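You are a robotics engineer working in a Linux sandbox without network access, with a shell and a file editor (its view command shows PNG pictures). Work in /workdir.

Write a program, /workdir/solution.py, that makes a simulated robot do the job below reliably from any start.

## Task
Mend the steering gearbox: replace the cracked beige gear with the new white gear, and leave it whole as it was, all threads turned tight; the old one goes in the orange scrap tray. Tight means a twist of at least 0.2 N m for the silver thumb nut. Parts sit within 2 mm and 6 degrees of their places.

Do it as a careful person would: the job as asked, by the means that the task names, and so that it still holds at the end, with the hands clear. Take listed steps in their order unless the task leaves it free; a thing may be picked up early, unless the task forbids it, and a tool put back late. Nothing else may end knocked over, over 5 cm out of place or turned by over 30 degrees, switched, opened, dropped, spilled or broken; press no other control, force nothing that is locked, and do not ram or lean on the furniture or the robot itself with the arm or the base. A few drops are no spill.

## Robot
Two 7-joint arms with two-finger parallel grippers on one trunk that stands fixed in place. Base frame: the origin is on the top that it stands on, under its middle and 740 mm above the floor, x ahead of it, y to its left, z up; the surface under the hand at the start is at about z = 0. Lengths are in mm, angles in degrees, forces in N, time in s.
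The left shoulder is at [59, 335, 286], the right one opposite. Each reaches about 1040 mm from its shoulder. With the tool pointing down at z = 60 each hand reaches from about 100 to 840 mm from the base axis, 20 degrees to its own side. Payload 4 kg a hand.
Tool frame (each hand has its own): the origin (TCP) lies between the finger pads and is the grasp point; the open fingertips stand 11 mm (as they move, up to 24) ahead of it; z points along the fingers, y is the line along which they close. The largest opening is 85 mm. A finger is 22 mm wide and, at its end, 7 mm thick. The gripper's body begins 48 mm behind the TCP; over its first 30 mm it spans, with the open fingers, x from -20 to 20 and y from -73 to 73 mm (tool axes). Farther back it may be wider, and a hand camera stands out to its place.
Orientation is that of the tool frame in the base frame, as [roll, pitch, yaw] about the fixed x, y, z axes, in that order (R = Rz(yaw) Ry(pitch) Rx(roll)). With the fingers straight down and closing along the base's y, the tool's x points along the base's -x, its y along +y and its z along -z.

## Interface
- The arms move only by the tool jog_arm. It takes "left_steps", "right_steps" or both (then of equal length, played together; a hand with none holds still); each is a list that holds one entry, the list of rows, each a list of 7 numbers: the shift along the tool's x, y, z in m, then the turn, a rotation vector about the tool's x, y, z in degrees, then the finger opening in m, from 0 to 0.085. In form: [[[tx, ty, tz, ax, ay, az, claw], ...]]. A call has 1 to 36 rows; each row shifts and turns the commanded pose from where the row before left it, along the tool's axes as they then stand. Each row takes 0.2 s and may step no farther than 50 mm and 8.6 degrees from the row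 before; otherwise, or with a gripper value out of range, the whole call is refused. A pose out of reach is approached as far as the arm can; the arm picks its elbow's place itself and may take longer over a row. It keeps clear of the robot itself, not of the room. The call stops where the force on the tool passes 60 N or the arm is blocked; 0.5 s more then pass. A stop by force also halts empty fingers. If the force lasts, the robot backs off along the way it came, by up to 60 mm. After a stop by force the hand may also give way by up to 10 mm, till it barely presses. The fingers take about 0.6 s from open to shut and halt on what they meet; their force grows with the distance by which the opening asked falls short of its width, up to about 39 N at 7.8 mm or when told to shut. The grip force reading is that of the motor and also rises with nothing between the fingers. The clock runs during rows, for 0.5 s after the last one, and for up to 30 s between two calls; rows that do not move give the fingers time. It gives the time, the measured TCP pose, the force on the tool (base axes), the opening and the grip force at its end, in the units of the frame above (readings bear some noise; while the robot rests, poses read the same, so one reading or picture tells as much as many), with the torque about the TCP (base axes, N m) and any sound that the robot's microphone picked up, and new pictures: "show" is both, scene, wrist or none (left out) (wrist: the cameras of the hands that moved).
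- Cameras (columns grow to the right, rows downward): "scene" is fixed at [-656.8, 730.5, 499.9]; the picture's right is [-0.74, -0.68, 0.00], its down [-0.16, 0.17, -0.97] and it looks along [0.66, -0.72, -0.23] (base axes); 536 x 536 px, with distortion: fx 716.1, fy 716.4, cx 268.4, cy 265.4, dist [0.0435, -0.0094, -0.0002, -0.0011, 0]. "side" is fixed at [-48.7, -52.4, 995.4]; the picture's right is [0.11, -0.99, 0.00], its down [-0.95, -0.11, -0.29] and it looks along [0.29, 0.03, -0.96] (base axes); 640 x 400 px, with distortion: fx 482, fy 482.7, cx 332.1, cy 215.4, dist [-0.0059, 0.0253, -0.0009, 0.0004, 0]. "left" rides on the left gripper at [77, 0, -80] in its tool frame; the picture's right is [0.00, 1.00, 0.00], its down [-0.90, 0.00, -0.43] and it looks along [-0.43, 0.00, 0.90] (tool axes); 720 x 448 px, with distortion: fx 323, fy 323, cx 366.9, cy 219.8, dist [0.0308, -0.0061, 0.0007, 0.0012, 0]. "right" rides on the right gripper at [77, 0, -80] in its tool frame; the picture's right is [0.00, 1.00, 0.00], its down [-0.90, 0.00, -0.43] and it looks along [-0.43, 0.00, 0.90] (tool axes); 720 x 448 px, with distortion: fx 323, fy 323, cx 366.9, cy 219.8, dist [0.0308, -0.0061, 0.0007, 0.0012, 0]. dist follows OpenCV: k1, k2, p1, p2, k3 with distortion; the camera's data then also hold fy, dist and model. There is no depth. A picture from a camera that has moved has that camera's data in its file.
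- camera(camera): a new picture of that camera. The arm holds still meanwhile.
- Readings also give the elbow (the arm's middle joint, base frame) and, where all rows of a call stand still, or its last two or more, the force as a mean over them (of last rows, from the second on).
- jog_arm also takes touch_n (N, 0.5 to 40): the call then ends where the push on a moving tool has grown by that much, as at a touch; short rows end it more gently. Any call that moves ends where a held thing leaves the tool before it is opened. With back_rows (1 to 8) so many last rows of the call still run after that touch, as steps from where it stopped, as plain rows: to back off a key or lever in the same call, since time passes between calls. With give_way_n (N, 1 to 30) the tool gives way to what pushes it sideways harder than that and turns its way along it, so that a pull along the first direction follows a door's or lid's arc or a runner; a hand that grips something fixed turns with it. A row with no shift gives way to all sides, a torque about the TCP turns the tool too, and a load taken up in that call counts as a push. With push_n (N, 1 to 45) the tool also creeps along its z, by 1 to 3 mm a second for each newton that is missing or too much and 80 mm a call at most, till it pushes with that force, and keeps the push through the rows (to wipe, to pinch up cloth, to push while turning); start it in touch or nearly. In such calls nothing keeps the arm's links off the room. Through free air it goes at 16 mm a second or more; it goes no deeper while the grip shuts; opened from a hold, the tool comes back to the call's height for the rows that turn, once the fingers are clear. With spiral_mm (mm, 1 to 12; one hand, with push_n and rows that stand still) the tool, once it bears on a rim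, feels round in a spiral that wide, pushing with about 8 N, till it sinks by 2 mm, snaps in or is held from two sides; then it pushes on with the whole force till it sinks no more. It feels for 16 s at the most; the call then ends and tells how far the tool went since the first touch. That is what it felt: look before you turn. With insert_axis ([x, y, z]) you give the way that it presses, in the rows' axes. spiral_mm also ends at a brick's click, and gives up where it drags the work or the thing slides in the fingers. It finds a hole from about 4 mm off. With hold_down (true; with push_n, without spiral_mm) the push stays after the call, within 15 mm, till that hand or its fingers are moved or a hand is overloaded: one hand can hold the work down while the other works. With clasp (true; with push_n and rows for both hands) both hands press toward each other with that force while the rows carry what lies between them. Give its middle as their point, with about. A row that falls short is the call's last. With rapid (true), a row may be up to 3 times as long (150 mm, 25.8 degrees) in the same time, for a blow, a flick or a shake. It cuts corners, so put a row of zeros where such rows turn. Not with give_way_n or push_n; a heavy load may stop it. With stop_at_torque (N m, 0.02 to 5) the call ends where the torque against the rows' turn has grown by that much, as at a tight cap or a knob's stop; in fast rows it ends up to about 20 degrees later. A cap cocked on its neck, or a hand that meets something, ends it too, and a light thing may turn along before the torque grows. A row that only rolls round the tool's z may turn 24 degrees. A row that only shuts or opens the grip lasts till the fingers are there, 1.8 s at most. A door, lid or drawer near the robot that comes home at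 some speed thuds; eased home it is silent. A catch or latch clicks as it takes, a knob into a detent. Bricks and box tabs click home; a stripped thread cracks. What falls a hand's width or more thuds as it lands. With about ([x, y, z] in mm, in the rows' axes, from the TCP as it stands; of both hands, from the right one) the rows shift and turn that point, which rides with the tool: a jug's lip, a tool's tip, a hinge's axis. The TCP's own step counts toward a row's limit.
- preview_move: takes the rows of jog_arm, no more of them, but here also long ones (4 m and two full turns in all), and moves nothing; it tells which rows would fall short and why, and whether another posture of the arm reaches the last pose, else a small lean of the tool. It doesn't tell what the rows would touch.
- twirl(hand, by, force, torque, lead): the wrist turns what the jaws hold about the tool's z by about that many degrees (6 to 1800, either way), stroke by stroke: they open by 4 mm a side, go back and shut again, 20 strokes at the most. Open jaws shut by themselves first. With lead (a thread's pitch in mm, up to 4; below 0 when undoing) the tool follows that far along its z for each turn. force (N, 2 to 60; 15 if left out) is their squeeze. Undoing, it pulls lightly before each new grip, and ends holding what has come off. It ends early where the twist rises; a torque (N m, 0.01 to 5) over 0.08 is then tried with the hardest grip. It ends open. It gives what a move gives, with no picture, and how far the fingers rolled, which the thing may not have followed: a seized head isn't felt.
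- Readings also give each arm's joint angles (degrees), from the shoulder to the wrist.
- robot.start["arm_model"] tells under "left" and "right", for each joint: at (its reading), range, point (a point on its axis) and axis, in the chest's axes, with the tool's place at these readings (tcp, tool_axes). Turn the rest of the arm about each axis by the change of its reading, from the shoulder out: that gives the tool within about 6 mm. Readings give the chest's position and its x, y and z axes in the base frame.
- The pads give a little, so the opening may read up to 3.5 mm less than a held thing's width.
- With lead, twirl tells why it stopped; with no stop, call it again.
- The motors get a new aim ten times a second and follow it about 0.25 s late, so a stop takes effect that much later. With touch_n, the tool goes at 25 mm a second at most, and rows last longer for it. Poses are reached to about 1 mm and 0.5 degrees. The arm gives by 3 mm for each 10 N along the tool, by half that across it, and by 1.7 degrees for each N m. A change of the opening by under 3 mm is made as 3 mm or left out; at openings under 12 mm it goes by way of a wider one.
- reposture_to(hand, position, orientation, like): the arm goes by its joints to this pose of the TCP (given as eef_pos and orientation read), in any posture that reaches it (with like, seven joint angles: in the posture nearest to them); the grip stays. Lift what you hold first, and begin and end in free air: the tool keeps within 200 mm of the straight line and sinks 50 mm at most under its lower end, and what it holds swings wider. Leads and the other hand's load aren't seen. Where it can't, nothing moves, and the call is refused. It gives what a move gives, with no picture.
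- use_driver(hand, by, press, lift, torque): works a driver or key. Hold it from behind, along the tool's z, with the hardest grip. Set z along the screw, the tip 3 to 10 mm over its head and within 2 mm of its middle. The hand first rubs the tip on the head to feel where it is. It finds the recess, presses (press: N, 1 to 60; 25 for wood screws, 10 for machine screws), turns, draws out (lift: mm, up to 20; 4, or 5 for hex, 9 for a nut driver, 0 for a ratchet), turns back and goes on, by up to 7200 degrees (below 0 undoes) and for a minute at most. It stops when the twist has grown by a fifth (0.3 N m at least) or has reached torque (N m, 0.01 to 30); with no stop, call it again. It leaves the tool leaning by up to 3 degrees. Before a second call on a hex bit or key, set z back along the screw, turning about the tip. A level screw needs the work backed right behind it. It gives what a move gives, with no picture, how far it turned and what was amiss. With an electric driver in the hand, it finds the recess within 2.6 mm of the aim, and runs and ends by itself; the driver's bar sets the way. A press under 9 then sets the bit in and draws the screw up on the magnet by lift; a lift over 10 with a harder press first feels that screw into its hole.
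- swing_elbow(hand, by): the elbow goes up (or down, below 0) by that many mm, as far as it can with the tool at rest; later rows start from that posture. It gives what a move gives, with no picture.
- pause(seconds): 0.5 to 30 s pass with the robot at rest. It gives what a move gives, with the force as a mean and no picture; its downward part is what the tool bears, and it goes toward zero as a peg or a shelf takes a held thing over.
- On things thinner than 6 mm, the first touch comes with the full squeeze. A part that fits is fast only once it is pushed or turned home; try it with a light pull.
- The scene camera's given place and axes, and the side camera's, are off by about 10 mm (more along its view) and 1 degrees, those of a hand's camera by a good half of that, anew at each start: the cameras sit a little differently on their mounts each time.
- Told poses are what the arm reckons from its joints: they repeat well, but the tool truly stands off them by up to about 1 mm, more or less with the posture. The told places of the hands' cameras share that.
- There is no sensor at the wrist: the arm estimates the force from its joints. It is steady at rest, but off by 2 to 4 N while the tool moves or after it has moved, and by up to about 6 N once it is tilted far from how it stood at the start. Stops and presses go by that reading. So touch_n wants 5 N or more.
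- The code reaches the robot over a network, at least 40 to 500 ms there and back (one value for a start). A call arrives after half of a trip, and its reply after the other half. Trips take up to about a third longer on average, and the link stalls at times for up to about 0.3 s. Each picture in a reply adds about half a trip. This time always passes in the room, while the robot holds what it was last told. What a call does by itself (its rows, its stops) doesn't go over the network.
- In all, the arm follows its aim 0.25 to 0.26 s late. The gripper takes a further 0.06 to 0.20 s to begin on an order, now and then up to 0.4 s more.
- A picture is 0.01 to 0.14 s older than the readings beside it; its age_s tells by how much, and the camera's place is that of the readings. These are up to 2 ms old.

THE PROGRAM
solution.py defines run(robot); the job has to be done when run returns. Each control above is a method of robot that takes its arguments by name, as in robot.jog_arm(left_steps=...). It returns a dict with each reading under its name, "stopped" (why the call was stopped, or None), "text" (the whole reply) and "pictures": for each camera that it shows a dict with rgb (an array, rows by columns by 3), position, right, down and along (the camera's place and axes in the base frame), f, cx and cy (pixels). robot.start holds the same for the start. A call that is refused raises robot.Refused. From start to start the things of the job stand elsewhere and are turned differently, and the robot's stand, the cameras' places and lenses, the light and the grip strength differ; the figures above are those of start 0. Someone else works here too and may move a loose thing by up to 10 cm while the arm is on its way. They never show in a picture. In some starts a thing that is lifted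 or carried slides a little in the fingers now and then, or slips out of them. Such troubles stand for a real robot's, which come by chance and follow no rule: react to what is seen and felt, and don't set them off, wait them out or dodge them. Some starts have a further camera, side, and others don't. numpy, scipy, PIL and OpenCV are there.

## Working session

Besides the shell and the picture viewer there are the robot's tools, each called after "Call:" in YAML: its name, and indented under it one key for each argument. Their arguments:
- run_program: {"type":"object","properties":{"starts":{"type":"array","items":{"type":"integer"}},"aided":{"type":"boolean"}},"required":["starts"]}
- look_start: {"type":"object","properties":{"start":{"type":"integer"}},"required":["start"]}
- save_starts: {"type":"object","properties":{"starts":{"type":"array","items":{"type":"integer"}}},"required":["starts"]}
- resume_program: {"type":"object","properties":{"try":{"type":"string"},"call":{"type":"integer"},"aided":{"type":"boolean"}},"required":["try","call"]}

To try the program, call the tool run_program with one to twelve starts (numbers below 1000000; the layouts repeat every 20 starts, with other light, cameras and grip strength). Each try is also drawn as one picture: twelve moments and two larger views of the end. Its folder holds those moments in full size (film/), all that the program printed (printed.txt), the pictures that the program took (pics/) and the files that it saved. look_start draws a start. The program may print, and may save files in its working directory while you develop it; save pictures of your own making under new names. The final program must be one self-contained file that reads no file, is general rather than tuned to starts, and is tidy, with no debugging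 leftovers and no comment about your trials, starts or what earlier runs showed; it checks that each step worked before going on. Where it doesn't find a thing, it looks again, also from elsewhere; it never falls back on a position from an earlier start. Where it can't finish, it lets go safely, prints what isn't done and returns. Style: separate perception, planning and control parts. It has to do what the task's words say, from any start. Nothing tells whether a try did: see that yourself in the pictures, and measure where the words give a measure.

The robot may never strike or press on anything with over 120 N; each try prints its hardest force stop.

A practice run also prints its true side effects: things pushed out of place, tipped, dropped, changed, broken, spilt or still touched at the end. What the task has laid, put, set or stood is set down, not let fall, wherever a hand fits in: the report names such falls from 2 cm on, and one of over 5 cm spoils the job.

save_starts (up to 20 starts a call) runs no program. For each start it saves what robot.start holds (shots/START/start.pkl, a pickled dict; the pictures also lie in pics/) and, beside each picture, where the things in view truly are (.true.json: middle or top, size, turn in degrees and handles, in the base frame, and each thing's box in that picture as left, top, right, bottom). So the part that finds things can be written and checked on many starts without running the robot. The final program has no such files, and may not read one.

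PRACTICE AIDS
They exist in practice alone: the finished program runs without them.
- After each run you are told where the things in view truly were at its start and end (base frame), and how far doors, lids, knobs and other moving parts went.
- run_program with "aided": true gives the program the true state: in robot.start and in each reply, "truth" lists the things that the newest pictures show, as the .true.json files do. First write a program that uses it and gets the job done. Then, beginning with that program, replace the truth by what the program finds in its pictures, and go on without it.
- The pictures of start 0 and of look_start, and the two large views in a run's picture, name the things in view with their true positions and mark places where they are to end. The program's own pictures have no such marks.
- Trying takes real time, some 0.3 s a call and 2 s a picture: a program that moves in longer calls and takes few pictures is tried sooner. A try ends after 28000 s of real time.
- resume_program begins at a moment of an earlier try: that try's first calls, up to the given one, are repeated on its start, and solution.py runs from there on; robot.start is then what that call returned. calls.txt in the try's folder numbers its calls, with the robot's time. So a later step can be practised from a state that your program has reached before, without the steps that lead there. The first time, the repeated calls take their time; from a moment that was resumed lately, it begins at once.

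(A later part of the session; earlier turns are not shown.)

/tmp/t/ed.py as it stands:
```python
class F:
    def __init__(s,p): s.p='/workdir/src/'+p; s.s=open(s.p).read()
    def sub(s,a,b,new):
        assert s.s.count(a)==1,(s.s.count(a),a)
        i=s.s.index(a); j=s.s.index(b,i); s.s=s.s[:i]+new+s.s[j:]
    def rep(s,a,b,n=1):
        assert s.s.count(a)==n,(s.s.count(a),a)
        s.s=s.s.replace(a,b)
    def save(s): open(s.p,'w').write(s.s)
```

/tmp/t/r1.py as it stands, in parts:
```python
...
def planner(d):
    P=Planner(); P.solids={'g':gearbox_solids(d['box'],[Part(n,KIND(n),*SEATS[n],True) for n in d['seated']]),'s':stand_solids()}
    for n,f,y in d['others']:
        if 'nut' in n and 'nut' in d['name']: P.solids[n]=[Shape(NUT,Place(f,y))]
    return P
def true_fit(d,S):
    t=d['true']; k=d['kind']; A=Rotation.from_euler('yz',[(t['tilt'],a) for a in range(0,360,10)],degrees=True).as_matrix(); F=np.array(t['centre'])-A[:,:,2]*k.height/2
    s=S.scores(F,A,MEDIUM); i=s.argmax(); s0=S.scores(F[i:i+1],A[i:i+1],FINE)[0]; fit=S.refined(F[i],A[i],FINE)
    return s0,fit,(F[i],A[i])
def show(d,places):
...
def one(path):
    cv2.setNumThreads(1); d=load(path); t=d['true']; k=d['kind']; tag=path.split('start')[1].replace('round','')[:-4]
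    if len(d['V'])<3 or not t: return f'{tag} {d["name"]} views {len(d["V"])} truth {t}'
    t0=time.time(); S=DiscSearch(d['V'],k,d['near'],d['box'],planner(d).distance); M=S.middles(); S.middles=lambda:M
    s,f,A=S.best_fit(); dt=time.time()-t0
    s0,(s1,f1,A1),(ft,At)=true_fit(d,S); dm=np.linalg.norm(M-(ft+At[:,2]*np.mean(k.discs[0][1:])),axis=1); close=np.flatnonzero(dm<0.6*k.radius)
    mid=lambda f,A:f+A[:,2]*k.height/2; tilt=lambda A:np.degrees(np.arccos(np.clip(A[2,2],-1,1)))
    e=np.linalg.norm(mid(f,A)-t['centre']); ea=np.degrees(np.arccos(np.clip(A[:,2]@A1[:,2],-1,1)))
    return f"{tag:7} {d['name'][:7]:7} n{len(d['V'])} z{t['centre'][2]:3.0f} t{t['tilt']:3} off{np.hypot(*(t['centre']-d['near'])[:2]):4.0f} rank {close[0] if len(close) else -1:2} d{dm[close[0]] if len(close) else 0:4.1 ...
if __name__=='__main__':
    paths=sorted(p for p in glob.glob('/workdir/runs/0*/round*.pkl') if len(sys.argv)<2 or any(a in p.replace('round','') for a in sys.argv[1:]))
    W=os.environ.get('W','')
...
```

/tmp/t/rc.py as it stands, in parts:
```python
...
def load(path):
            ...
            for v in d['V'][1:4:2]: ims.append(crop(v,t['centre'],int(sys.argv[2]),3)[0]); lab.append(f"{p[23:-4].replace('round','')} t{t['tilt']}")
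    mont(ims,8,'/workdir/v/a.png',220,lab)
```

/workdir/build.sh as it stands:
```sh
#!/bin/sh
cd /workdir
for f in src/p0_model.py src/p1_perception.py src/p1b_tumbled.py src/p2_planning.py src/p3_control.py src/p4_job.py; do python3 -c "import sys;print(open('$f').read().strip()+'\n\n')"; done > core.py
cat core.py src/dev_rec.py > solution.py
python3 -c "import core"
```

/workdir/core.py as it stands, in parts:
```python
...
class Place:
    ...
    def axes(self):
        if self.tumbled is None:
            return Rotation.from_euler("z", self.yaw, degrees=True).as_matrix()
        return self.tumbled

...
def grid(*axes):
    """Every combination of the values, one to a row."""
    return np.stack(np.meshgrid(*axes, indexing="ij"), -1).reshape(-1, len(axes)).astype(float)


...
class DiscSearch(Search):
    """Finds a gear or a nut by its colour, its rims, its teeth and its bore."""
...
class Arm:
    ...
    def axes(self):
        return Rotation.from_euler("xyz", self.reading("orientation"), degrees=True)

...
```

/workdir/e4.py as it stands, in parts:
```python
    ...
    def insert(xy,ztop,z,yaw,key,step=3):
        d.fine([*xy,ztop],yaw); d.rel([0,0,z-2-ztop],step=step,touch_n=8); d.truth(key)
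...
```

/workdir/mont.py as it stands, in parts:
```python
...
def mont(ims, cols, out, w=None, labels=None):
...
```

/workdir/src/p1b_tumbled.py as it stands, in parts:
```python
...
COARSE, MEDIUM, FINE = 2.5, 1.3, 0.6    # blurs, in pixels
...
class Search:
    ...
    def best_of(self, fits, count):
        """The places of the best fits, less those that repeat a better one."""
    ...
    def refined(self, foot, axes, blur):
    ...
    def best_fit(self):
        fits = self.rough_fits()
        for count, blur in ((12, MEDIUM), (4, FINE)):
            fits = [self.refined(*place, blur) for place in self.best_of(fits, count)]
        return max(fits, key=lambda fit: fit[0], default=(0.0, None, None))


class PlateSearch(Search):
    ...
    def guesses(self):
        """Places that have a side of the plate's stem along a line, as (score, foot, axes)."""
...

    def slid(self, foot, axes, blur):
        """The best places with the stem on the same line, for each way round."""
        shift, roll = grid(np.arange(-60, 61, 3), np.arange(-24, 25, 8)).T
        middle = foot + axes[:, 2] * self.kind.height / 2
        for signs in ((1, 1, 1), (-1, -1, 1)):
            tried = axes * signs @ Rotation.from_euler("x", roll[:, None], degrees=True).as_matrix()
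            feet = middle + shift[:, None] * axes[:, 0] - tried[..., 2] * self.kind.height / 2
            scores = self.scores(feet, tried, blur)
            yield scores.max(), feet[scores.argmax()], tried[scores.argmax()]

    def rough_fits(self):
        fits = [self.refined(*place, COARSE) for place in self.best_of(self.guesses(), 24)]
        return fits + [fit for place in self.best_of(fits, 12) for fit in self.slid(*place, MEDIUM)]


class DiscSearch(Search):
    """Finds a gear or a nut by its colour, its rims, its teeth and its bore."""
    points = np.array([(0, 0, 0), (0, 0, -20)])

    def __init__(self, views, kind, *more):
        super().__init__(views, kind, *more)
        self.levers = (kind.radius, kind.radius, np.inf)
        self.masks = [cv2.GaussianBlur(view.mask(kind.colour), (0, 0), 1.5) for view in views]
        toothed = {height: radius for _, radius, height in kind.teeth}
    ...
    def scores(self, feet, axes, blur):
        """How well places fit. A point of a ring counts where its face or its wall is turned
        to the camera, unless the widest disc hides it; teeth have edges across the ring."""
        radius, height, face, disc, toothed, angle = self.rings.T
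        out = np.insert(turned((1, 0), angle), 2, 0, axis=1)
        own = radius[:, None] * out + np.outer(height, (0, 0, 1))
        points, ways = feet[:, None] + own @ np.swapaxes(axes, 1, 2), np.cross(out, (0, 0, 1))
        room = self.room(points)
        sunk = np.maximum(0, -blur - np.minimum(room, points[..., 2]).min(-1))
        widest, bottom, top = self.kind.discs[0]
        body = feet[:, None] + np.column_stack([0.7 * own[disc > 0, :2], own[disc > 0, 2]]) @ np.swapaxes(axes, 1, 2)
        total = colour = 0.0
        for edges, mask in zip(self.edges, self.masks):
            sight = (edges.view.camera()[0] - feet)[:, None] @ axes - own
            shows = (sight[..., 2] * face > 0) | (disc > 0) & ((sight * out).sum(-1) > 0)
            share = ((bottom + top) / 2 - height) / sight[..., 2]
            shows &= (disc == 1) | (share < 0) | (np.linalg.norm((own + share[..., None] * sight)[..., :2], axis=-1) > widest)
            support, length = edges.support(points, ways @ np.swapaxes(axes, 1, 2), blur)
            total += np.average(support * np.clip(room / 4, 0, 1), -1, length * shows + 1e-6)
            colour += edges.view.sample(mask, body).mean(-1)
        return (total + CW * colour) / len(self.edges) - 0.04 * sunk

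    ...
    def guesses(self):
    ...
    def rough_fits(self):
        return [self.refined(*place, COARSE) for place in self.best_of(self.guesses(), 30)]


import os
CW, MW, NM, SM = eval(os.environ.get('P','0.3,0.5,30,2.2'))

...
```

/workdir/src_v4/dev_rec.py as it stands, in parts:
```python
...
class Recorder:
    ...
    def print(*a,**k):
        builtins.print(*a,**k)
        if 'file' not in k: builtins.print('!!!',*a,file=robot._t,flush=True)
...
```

```bash
cd /workdir && cat > /tmp/t/e5.py <<'E'
import sys; sys.path.insert(0,'/tmp/t')
from ed import F
f=F('p1b_tumbled.py')
f.sub('''    def rough_fits(self):
        return [self.refined(*place, COARSE) for place in self.best_of(self.guesses(), 30)]''','import os','''    def variants(self, foot, axes, blur):
        """The best places with the widest disc on about the same axis, for each way up."""
        level = np.mean(self.kind.discs[0][1:])
        shift, *tilts = grid(np.arange(-12, 13, 2), (-12, 0, 12), (-12, 0, 12)).T
        for signs in ((1, 1, 1), (1, -1, -1)):
            tried = axes * signs @ Rotation.from_euler("xy", np.transpose(tilts), degrees=True).as_matrix()
            feet = foot + np.outer(level + shift, axes[:, 2]) - level * tried[..., 2]
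            scores = self.scores(feet, tried, blur)
            yield scores.max(), feet[scores.argmax()], tried[scores.argmax()]


''')
f.sub('''    def rough_fits(self):
        fits = [self.refined''','class DiscSearch','\n')
f.rep("        fits = self.rough_fits()\n",'''        fits = [self.refined(*place, COARSE) for place in self.best_of(self.guesses(), 24)]
        fits += [fit for place in self.best_of(fits, 12) for fit in self.variants(*place, MEDIUM)]
''')
f.rep("def slid(","def variants(")
f.rep("length * shows + 1e-6)","length * shows * np.where(disc, 1, BW) + 1e-6)")
f.rep("CW, MW, NM, SM = eval(os.environ.get('P','0.3,0.5,30,2.2'))","CW, MW, NM, SM, BW = eval(os.environ.get('P','0.3,0.5,30,2.2,3'))")
f.save()
s=open('/tmp/t/r1.py').read()
s=s.replace("    mid=lambda","    sf=max(S.refined(*S.refined(*list(S.variants(f1,A1,MEDIUM))[1][1:],MEDIUM)[1:],FINE)[0],0)\n    mid=lambda").replace("found {s:.2f}","flip {sf:.2f} found {s:.2f}")
open('/tmp/t/r1.py','w').write(s)
E
python3 /tmp/t/e5.py && ./build.sh && cd /tmp/t && OMP_NUM_THREADS=1 timeout 570 python3 r1.py | sort -k2,2 -s
```

```text
40/276  blue ge n5 z 10 t  0 off  29 rank  0 d 4.9 true 0.67>0.73 e1.5 flip 0.66 found 0.73 e  1.6 dz  0.4 t   1 11s 
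40/359  blue ge n5 z 81 t146 off  79 rank  0 d14.9 true 0.53>0.54 e0.6 flip 0.44 found 0.46 e  7.5 dz  7.1 t 130 8s BAD
44/392  blue ge n5 z 10 t  0 off   1 rank  0 d 4.2 true 0.71>0.71 e0.3 flip 0.66 found 0.71 e  0.3 dz -0.2 t   0 8s 
46/343  blue ge n5 z 10 t  0 off   3 rank  0 d 4.3 true 0.69>0.71 e0.8 flip 0.68 found 0.69 e  0.9 dz  0.4 t   2 7s 
48/446  blue ge n5 z 67 t164 off  51 rank  0 d 3.4 true 0.62>0.65 e1.5 flip 0.53 found 0.66 e  2.2 dz -0.5 t 173 8s 
49/290  blue ge n5 z 10 t  0 off   3 rank  0 d 5.1 true 0.67>0.70 e1.0 flip 0.67 found 0.69 e  1.1 dz  0.1 t   1 8s 
50/295  blue ge n5 z 76 t  0 off   0 rank  0 d 6.5 true 0.46>0.47 e1.2 flip 0.38 found 0.47 e  1.8 dz  1.4 t   3 7s 
51/310  blue ge n5 z 27 t 50 off 111 rank  0 d 2.6 true 0.49>0.52 e1.8 flip 0.41 found 0.52 e  2.0 dz  1.7 t  50 8s 
42/351  cracked n5 z107 t  0 off  58 rank  0 d 4.8 true 0.52>0.53 e0.4 flip 0.49 found 0.52 e  0.9 dz  0.9 t   1 8s 
43/425  cracked n5 z 10 t180 off 256 rank -1 d 0.0 true 0.26>0.28 e1.3 flip 0.23 found 0.19 e337.6 dz 10.5 t 122 9s BAD
46/367  cracked n5 z 66 t  0 off   1 rank  1 d 6.5 true 0.39>0.46 e2.5 flip 0.36 found 0.47 e  2.5 dz  2.3 t   2 7s 
53/449  cracked n5 z 14 t  0 off   5 rank  0 d 2.5 true 0.65>0.68 e1.1 flip 0.63 found 0.68 e  1.0 dz -0.9 t   1 9s 
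50/364  new gea n5 z 28 t 56 off 115 rank  0 d 9.9 true 0.51>0.59 e1.2 flip 0.47 found 0.60 e  0.8 dz  0.4 t  51 7s 
51/364  new gea n5 z 11 t177 off  75 rank -1 d 0.0 true 0.63>0.64 e0.7 flip 0.52 found 0.60 e  2.5 dz  1.0 t 165 8s 
53/475  new gea n5 z 10 t  0 off  54 rank  0 d 5.5 true 0.58>0.61 e0.9 flip 0.62 found 0.62 e  1.2 dz -0.6 t 180 7s BAD
40/109  nut 1   n5 z  8 t  0 off  28 rank  0 d 1.4 true 0.89>0.94 e1.4 flip 0.73 found 0.94 e  1.4 dz  0.8 t   5 8s 
42/134  nut 1   n5 z114 t  0 off   1 rank  0 d 2.6 true 0.89>0.91 e0.4 flip 0.63 found 0.90 e  0.5 dz  0.4 t   2 7s 
42/207  nut 2   n5 z108 t180 off  30 rank  1 d 6.0 true 0.62>0.64 e0.3 flip 0.57 found 0.65 e  1.4 dz  0.6 t 174 7s 
42/268  nut 3   n5 z  8 t  0 off  61 rank  0 d 4.9 true 0.87>0.89 e0.9 flip 0.67 found 0.89 e  1.1 dz  0.8 t   3 7s 
43/181  nut 1   n5 z  8 t180 off  60 rank  0 d 4.4 true 0.89>0.89 e0.2 flip 0.89 found 0.89 e  0.3 dz  0.3 t 177 7s 
43/267  nut 2   n5 z 10 t 50 off  32 rank -1 d 0.0 true 0.47>0.59 e1.7 flip 0.55 found 0.75 e 90.2 dz  1.1 t   7 6s BAD
43/327  nut 3   n5 z  8 t180 off  27 rank  0 d 4.0 true 0.85>0.89 e1.1 flip 0.89 found 0.89 e  1.2 dz -0.0 t 178 6s 
44/159  nut 2   n5 z 13 t 90 off  80 rank  0 d 4.7 true 0.58>0.61 e1.1 flip 0.60 found 0.73 e  5.9 dz  5.8 t  69 6s BAD
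44/559  nut 3   n5 z 13 t 90 off 260 rank -1 d 0.0 true 0.31>0.34 e0.8 flip 0.30 found 0.94 e224.4 dz -4.7 t   9 6s BAD
46/145  nut 1   n5 z 10 t 50 off  44 rank  1 d 4.2 true 0.65>0.74 e1.5 flip 0.58 found 0.75 e  1.1 dz  0.7 t  47 7s 
46/203  nut 2   n5 z 10 t 50 off   9 rank  0 d 4.4 true 0.69>0.79 e1.7 flip 0.58 found 0.79 e  1.7 dz  0.8 t  54 7s 
46/270  nut 3   n5 z  8 t  0 off   1 rank  0 d 1.5 true 0.95>0.96 e0.5 flip 0.69 found 0.96 e  0.7 dz  0.3 t   6 6s 
47/116  nut 1   n5 z  8 t  0 off  36 rank  1 d 1.5 true 0.93>0.95 e0.5 flip 0.72 found 0.95 e  0.5 dz -0.4 t   2 8s 
47/182  nut 2   n5 z  8 t  0 off   0 rank  1 d 0.7 true 0.88>0.95 e1.3 flip 0.71 found 0.95 e  1.6 dz  0.6 t   5 6s 
47/248  nut 3   n5 z 13 t 90 off 195 rank 17 d 3.1 true 0.39>0.43 e0.7 flip 0.41 found 0.49 e265.3 dz -1.1 t  91 6s BAD
48/176  nut 1   n5 z114 t  0 off   0 rank -1 d 0.0 true 0.80>0.85 e0.7 flip 0.66 found 0.85 e  0.7 dz  0.1 t   3 7s 
48/287  nut 2   n5 z  8 t  0 off 143 rank -1 d 0.0 true 0.60>0.68 e0.5 flip 0.53 found 0.76 e128.5 dz  3.7 t   2 6s BAD
48/364  nut 3   n5 z114 t  0 off   1 rank  3 d 6.7 true 0.85>0.88 e0.6 flip 0.65 found 0.88 e  0.9 dz  0.1 t   2 7s 
49/602  nut 1   n5 z 13 t 77 off  58 rank  0 d 4.8 true 0.43>0.65 e1.4 flip 0.57 found 0.62 e  4.8 dz  4.6 t 168 7s BAD
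50/110  nut 1   n5 z 10 t 50 off   2 rank  0 d 6.4 true 0.66>0.80 e2.1 flip 0.61 found 0.80 e  2.2 dz  1.4 t  53 7s 
50/174  nut 2   n5 z  8 t  0 off   1 rank  0 d 0.7 true 0.93>0.95 e0.7 flip 0.75 found 0.95 e  1.1 dz  0.9 t   4 5s 
51/111  nut 1   n5 z  8 t180 off  94 rank  0 d 4.1 true 0.83>0.85 e1.2 flip 0.82 found 0.85 e  1.3 dz  0.7 t 174 5s 
51/172  nut 2   n5 z  8 t  0 off   4 rank  0 d 0.8 true 0.88>0.93 e1.6 flip 0.71 found 0.93 e  2.0 dz  1.1 t  10 7s 
51/234  nut 3   n5 z  8 t  0 off  69 rank  1 d 1.3 true 0.90>0.91 e0.7 flip 0.71 found 0.91 e  1.3 dz  0.8 t   9 6s 
53/180  nut 1   n5 z114 t  0 off   0 rank -1 d 0.0 true 0.81>0.84 e0.6 flip 0.66 found 0.84 e  0.7 dz  0.5 t   1 7s 
53/337  nut 3   n5 z114 t  0 off   1 rank  0 d 6.5 true 0.87>0.89 e0.4 flip 0.64 found 0.88 e  0.8 dz -0.2 t   2 7s 
53/655  nut 2   n5 z 10 t 50 off   6 rank  0 d 6.6 true 0.51>0.75 e2.8 flip 0.59 found 0.76 e  2.9 dz  0.8 t  62 6s 
43/374  red gea n5 z 17 t  0 off   2 rank  0 d 4.6 true 0.72>0.74 e0.9 flip 0.44 found 0.73 e  1.0 dz -0.0 t   1 7s 
44/466  red gea n5 z 17 t  0 off 187 rank 20 d 5.5 true 0.27>0.27 e0.4 flip 0.12 found 0.27 e  1.7 dz  1.1 t   4 7s 
46/309  red gea n5 z 17 t  0 off  89 rank  0 d 8.2 true 0.57>0.59 e0.5 flip 0.42 found 0.58 e  0.6 dz  0.4 t   2 9s 
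47/318  red gea n5 z 16 t128 off  45 rank  0 d12.9 true 0.46>0.52 e0.9 flip 0.33 found 0.36 e 14.1 dz 13.1 t  40 7s BAD
49/262  red gea n5 z 17 t  0 off  74 rank  0 d 4.1 true 0.63>0.68 e1.5 flip 0.40 found 0.68 e  1.1 dz  0.2 t   2 8s 
49/385  red gea n5 z 17 t  0 off 123 rank  0 d 5.5 true 0.54>0.63 e2.3 flip 0.38 found 0.63 e  2.1 dz  0.0 t   1 7s 
50/273  red gea n5 z 17 t  0 off  82 rank  0 d 4.9 true 0.66>0.67 e0.4 flip 0.38 found 0.66 e  0.7 dz  0.7 t   3 8s 
51/282  red gea n5 z 22 t 11 off 103 rank  0 d16.4 true 0.48>0.53 e0.9 flip 0.20 found 0.53 e  1.1 dz -0.2 t   5 8s 
```

```bash
cd /tmp/t && cat > r2.py <<'E'
from r1 import *
ims=[]
for a in sys.argv[1:]:
    path=[p for p in glob.glob('/workdir/runs/0*/round*.pkl') if a in p.replace('round','')][0]
    d=load(path); S=DiscSearch(d['V'],d['kind'],d['near'],d['box'],planner(d).distance)
    s0,(s1,f1,A1),_=true_fit(d,S); sf=S.refined(*S.refined(*list(S.variants(f1,A1,MEDIUM))[1][1:],MEDIUM)[1:],FINE)
    print(a,s1,f1.round(1),A1[:,2].round(2),sf[0],sf[1].round(1),sf[2][:,2].round(2))
    ims+=show(d,[(f1,A1),sf[1:]])
mont(ims,5,'/workdir/v/a.png',360)
E
python3 r2.py 53/475 43/181 44/159 49/602
```

```text
53/475 0.6062182512608372 [ 68.2 119.8  -0.5] [ 0. -0.  1.] 0.6144168926890385 [ 68.5 120.   19.6] [ 0.    0.01 -1.  ]
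43/181 0.8948751366320307 [240.7 130.   16.2] [ 0.04 -0.01 -1.  ] 0.890011002196766 [240.2 130.   -0.3] [0.03 0.   1.  ]
44/159 0.6222023513918596 [ 447.1 -446.4   12.4] [-0.76  0.63  0.18] 0.6326807400089682 [ 435.4 -437.9   22.5] [ 0.75 -0.53 -0.41]
49/602 0.6528846137491295 [211.2 158.8  11.4] [ 0.78 -0.48  0.4 ] 0.571898352674799 [223.5 151.2  17.5] [-0.75  0.5  -0.44]
```

View /workdir/v/a.png

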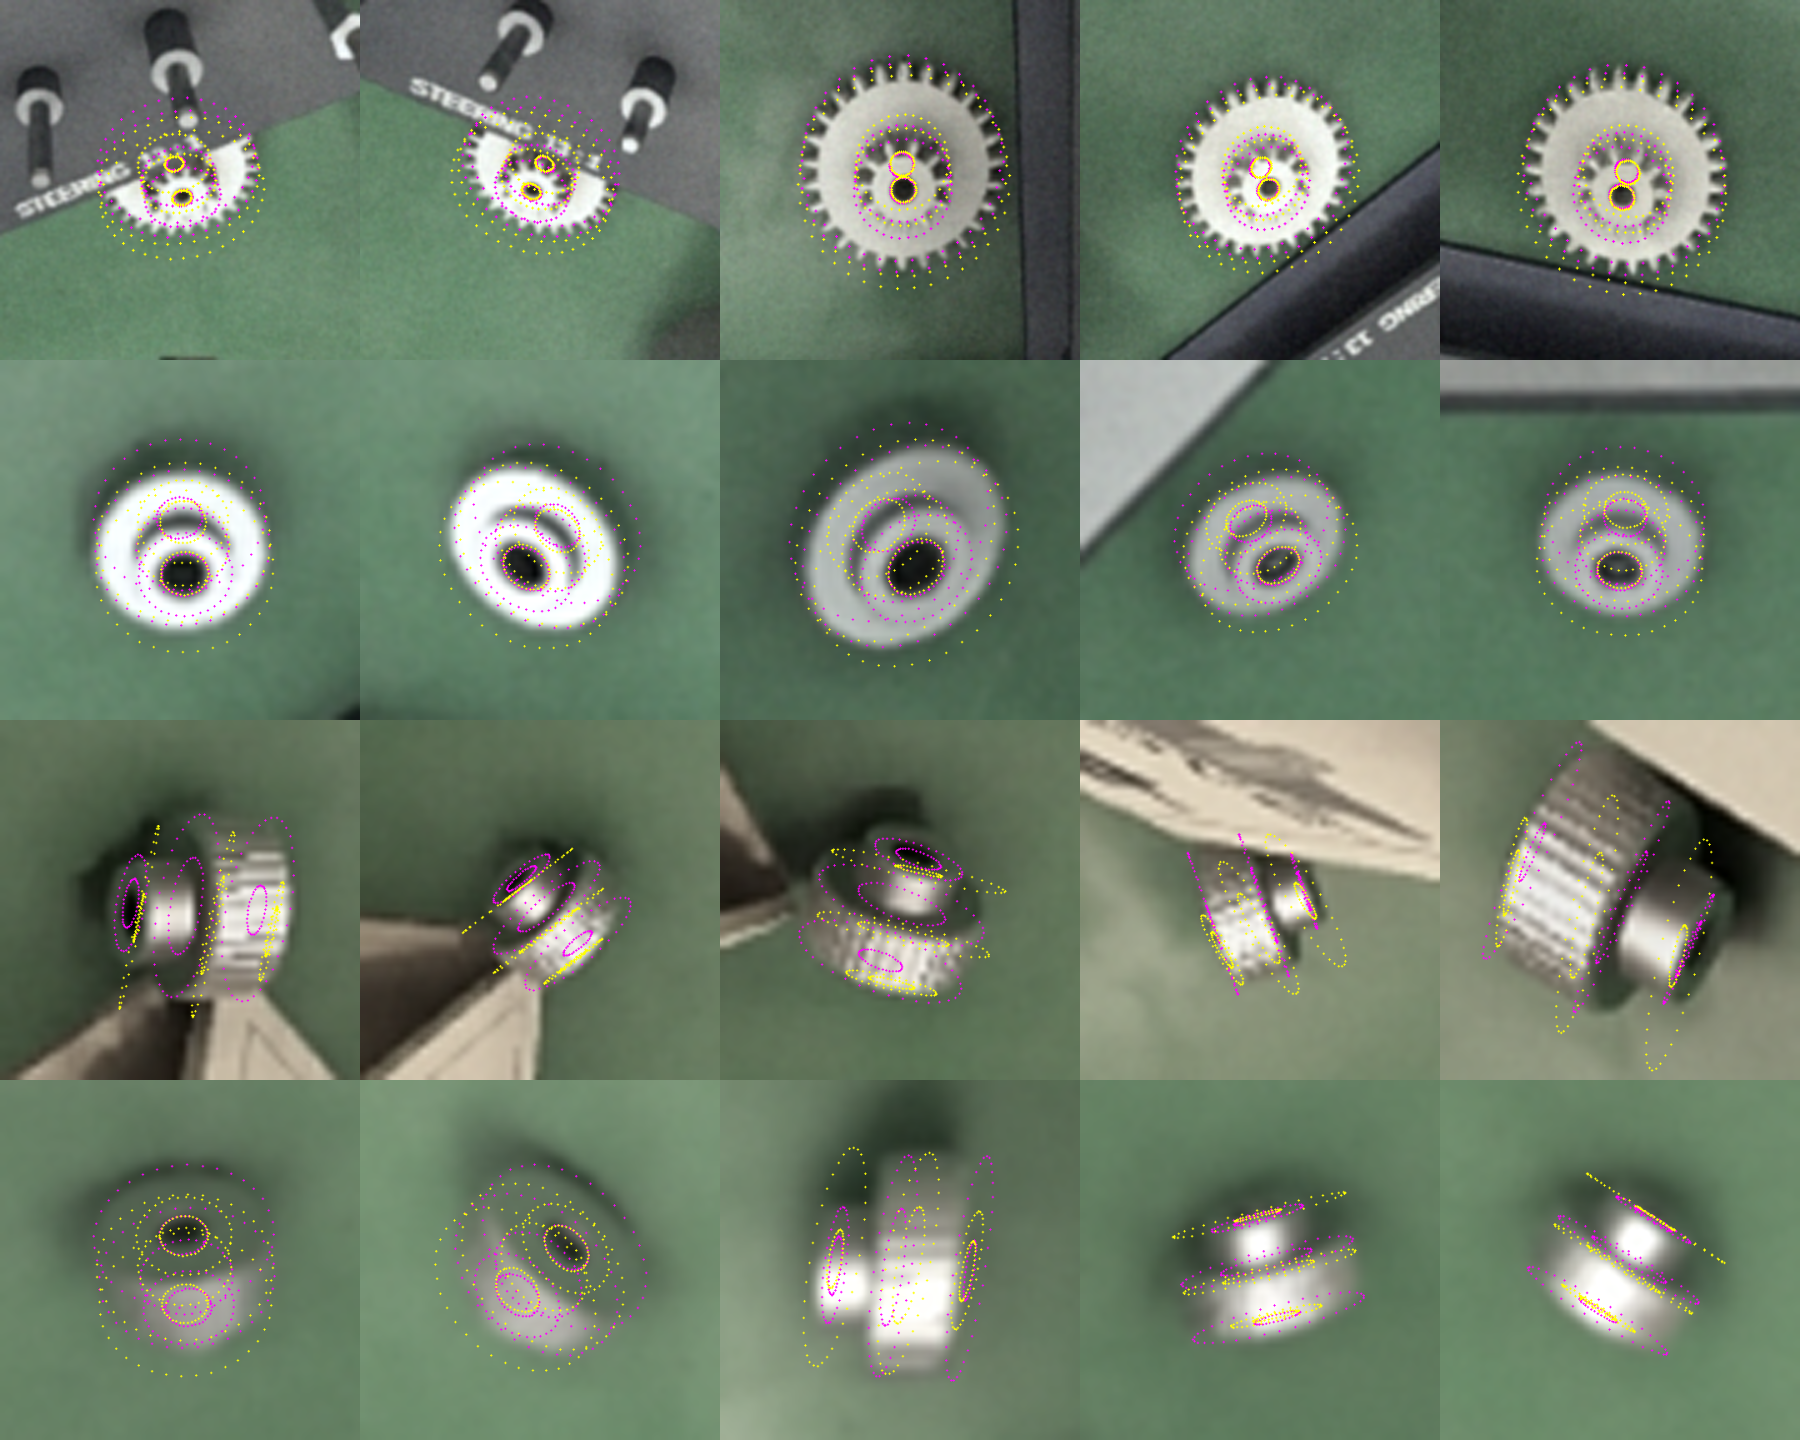

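```bash
cd /workdir; ls; wc -l src/*.py src_v4/*.py; cat build.sh; cat src/p0_model.py
```

```text
build.sh
c0.npy
core.py
devlib.py
e1.py
e2.py
e3.py
e4.py
e5.py
e6.py
e7.py
fake.py
fk.py
g1.py
g2.py
g3.py
g4.py
mk.sh
mont.py
pics
rec.py
runs
shots
solution.py
src
src_v1
src_v2
src_v3
src_v4
start0
state.pkl
summ.py
tr.sh
v
vis0.py
    45 src/dev_collect.py
    53 src/dev_drop.py
    52 src/dev_drop2.py
    34 src/dev_rec.py
    21 src/dev_resume.py
   205 src/p0_model.py
   339 src/p1_perception.py
   312 src/p1b_tumbled.py
   546 src/p2_planning.py
   169 src/p3_control.py
   651 src/p4_job.py
    45 src_v4/dev_collect.py
    53 src_v4/dev_drop.py
    52 src_v4/dev_drop2.py
    34 src_v4/dev_rec.py
    21 src_v4/dev_resume.py
   204 src_v4/p0_model.py
   339 src_v4/p1_perception.py
   219 src_v4/p1b_tumbled.py
   547 src_v4/p2_planning.py
   169 src_v4/p3_control.py
   651 src_v4/p4_job.py
  4761 total
#!/bin/sh
cd /workdir
for f in src/p0_model.py src/p1_perception.py src/p1b_tumbled.py src/p2_planning.py src/p3_control.py src/p4_job.py; do python3 -c "import sys;print(open('$f').read().strip()+'\n\n')"; done > core.py
cat core.py src/dev_rec.py > solution.py
python3 -c "import core"
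"""Mend the steering gearbox.

The thumb nuts, the bridge plate and the red and blue gears come off and are laid on the
mat, the cracked gear goes in the scrap tray, and the gearbox is built up again round the
new gear.

Lengths are in mm and angles in degrees, in the base frame. A hand's pose is the vector
[x, y, z, heading, lean, tip]: heading is the bearing of the tool's x (the camera's side),
lean tilts the fingers from straight down toward that side, about their closing line, and
tip then tilts them about the tool's x.
"""
import itertools
from contextlib import contextmanager, suppress
from dataclasses import dataclass, replace

import cv2
import numpy as np
from scipy import ndimage, optimize
from scipy.spatial.transform import Rotation


# ======================================================================================
# The robot and the parts
# ======================================================================================

HANDS = ("left", "right")
SIDE = {"left": 1, "right": -1}
SHOULDER = {hand: np.array([60.0, 330.0 * SIDE[hand], 286.0]) for hand in HANDS}
UPPER_ARM, FOREARM, WRIST_TO_TCP = 421.0, 314.0, 310.0
CAMERA_IN_TOOL = np.array([77.0, 0.0, -80.0])
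WIDE_OPEN = 85.0
UP, TWIST, LEAN = np.eye(6)[2:5]     # unit changes of a pose

# Along (u) and across (v) the gearbox, from the middle of the bridge; +u is its T end.
STUDS = ((77.0, 32.0), (77.0, -32.0), (-79.0, 0.0))
MOTOR_SHAFT, INPUT_SHAFT = (73.0, 0.0), (35.65, 0.0)
MIDDLE_SHAFT, OUTPUT_SHAFT = (-1.7, 0.0), (-39.0, 0.0)
STUD_TOP, SHAFT_TOP, BORE = 112.0, 97.0, 3.3
# The gearbox's tabs, base and deck lie round one middle; each is (half size, bottom, top).
FRAME_MIDDLE = (5.0, 0.0)
FRAME = (((120, 12), 0, 6), ((100, 50), 0, 6), ((94, 42), 50, 54))
WHEEL_TEETH, PINION_TEETH = 26, 11
THREAD_PITCH, THREAD_TURNS = 1.0, 6.0
TRAY_SIZE, TRAY_FLOOR = (140.0, 110.0), 4.0


@dataclass(frozen=True)
class Kind:
    """The shape of a part, what marks it in a picture, and how it is gripped."""
    colour: str
    height: float
    outline: tuple          # strokes (from, to, radius) that cover it, seen from above
    outline_height: float
    marks: tuple = ()       # circles (place, radii) on its top face
    width: float = 0.0      # between the fingers
    opening: float = 0.0    # of the fingers on their way to it
    grip_height: float = 0.0  # of the TCP over its foot
    grip_at: float = 0.0    # of the TCP along its u
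    grip_turns: tuple = ()  # headings, from its yaw, with a firm grip; any, if empty
    teeth: tuple = ()       # rings (number, radius, height) of teeth
    discs: tuple = ()       # (radius, bottom, top) that a round part is made of, widest first

    @property
    def is_round(self):
        return bool(self.discs)

    @property
    def radius(self):
        return max(np.hypot(*end) + r for a, b, r in self.outline for end in (a, b))

    def distance(self, uv):
        """How far points (u, v) lie outside the outline."""
        gaps = []
        for a, b, radius in self.outline:
            along, offset = np.subtract(b, a), uv - np.array(a)
            share = np.clip(offset @ along / max(along @ along, 1e-9), 0, 1)
            gaps.append(np.linalg.norm(offset - share[..., None] * along, axis=-1) - radius)
        return np.min(gaps, axis=0)


MIDDLE = (0.0, 0.0)
WHEEL, PINION = (WHEEL_TEETH, 26.0, 8.0), (PINION_TEETH, 11.3, 20.0)


def double_gear(colour):
    """A wheel under a pinion. It is gripped with a pinion tooth square to a finger."""
    turns = tuple(90.0 + np.arange(2 * PINION_TEETH) * 180.0 / PINION_TEETH)
    return Kind(colour, 20.0, ((MIDDLE, MIDDLE, 28.0),), 8.0, ((MIDDLE, (3.3,)),),
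                25.7, 38.0, 33.5, grip_turns=turns, teeth=(WHEEL, PINION),
                discs=((28.0, 0.0, 8.0), (13.0, 8.0, 20.0)))


NUT = Kind("white", 16.0, ((MIDDLE, MIDDLE, 12.5),), 12.0, ((MIDDLE, (12.2, 3.4)),),
           24.6, 35.0, 27.5, discs=((12.3, 7.0, 16.0), (6.5, 0.0, 7.0)))
OUTPUT_GEAR = Kind("red", 34.0, ((MIDDLE, MIDDLE, 28.0),), 8.0, ((MIDDLE, (7.5, 3.3)),),
                   16.1, 30.0, 41.0, teeth=(WHEEL,), discs=((28.0, 0.0, 8.0), (8.0, 8.0, 34.0)))
BRIDGE = Kind("white", 8.0, (((-77.0, 0.0), (77.0, 0.0), 14.0), (STUDS[0], STUDS[1], 11.0)), 6.0,
              tuple((place, (3.7,)) for place in STUDS + (INPUT_SHAFT, MIDDLE_SHAFT))
              + ((OUTPUT_SHAFT, (8.7,)),),
              28.1, 44.0, 24.8, grip_at=15.0, grip_turns=(0.0, 180.0))
TRAY = Kind("orange", 30.0, tuple(((-56.0, v), (56.0, v), 14.0) for v in np.linspace(-41, 41, 6)), 22.0)


@dataclass
class Place:
    """Where a thing stands: the middle of its foot, and the bearing of its u.

    A gear's u passes through a gap of its wheel and a tooth of its pinion."""
    foot: np.ndarray
    yaw: float = 0.0
    tumbled: np.ndarray = None  # its axes, where it does not stand upright

    @property
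    def axes(self):
        if self.tumbled is None:
            return Rotation.from_euler("z", self.yaw, degrees=True).as_matrix()
        return self.tumbled

    def point(self, uv, height=0.0):
        return self.foot + self.axes @ (*uv, height)


@dataclass(eq=False)
class Part:
    """A loose thing, and what is known of it."""
    name: str
    kind: Kind
    seat_uv: tuple = None   # its place in the gearbox
    seat_height: float = 0.0
    seated: bool = False
    seat_yaw: float = 0.0   # from the gearbox's u
    first_yaw: float = None  # of a gear, as it meshed before the job
    rise: float = 0.0       # of a nut, up its thread
    hand: str = None        # the one that turns a nut
    place: Place = None     # where it was last seen or put, when out of the gearbox
    lost: bool = False      # it has left the fingers, somewhere near that place

    def seat(self, gearbox):
        return Place(gearbox.point(self.seat_uv, self.seat_height + self.rise),
                     gearbox.yaw + self.seat_yaw)


class Trouble(Exception):
    """A step did not work out."""


class OutOfReach(Trouble):
    """A hand has fallen short of a pose."""


def wrap(angle, period=360.0):
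    return (angle + period / 2) % period - period / 2


def bearing(vector):
    return np.degrees(np.arctan2(vector[..., 1], vector[..., 0]))


def turned(uv, angle):
    """The flat vectors uv, turned counter-clockwise by the angles."""
    uv = np.asarray(uv, float)
    c, s = np.cos(np.radians(angle)), np.sin(np.radians(angle))
    return np.stack([c * uv[..., 0] - s * uv[..., 1], s * uv[..., 0] + c * uv[..., 1]], -1)


def tool_axes(poses):
    """Rotation matrices of poses; their columns are the tool's x, y and z."""
    heading, lean, tip = np.radians(poses[..., 3]), *np.radians([poses[..., 4:5], poses[..., 5:6]])
    c, s, zero = np.cos(heading), np.sin(heading), np.zeros_like(heading)
    out, across, down = np.stack([c, s, zero], -1), np.stack([s, -c, zero], -1), np.array([0, 0, -1])
    ahead = np.sin(lean) * out + np.cos(lean) * down
    return np.stack([np.cos(lean) * out - np.sin(lean) * down,
                     np.cos(tip) * across + np.sin(tip) * ahead,
                     np.cos(tip) * ahead - np.sin(tip) * across], -1)


def pose_of(position, axes):
    """The poses with these positions and tool axes."""
    lean, tip = np.arcsin(np.clip(axes[..., 2, 0], -1, 1)), np.arctan2(-axes[..., 2, 1], -axes[..., 2, 2])
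    angles = np.stack([bearing(axes[..., 0]), np.degrees(lean), np.degrees(tip)], -1)
    return np.concatenate([position, angles], -1)


def upright(point, heading):
    return np.array([*point, heading, 0.0, 0.0])


def backed_off(poses, distance, slant=0.0):
    """The poses, drawn back along the tool, or along a line that leans more by the slant."""
    poses = np.array(poses, float)
    poses[..., :3] -= distance * tool_axes(poses + slant * LEAN)[..., 2]
    return poses


def at_height(poses, z):
    poses = np.array(poses, float)
    poses[..., 2] = z
    return poses


def grid(*axes):
    """Every combination of the values, one to a row."""
    return np.stack(np.meshgrid(*axes, indexing="ij"), -1).reshape(-1, len(axes)).astype(float)
```

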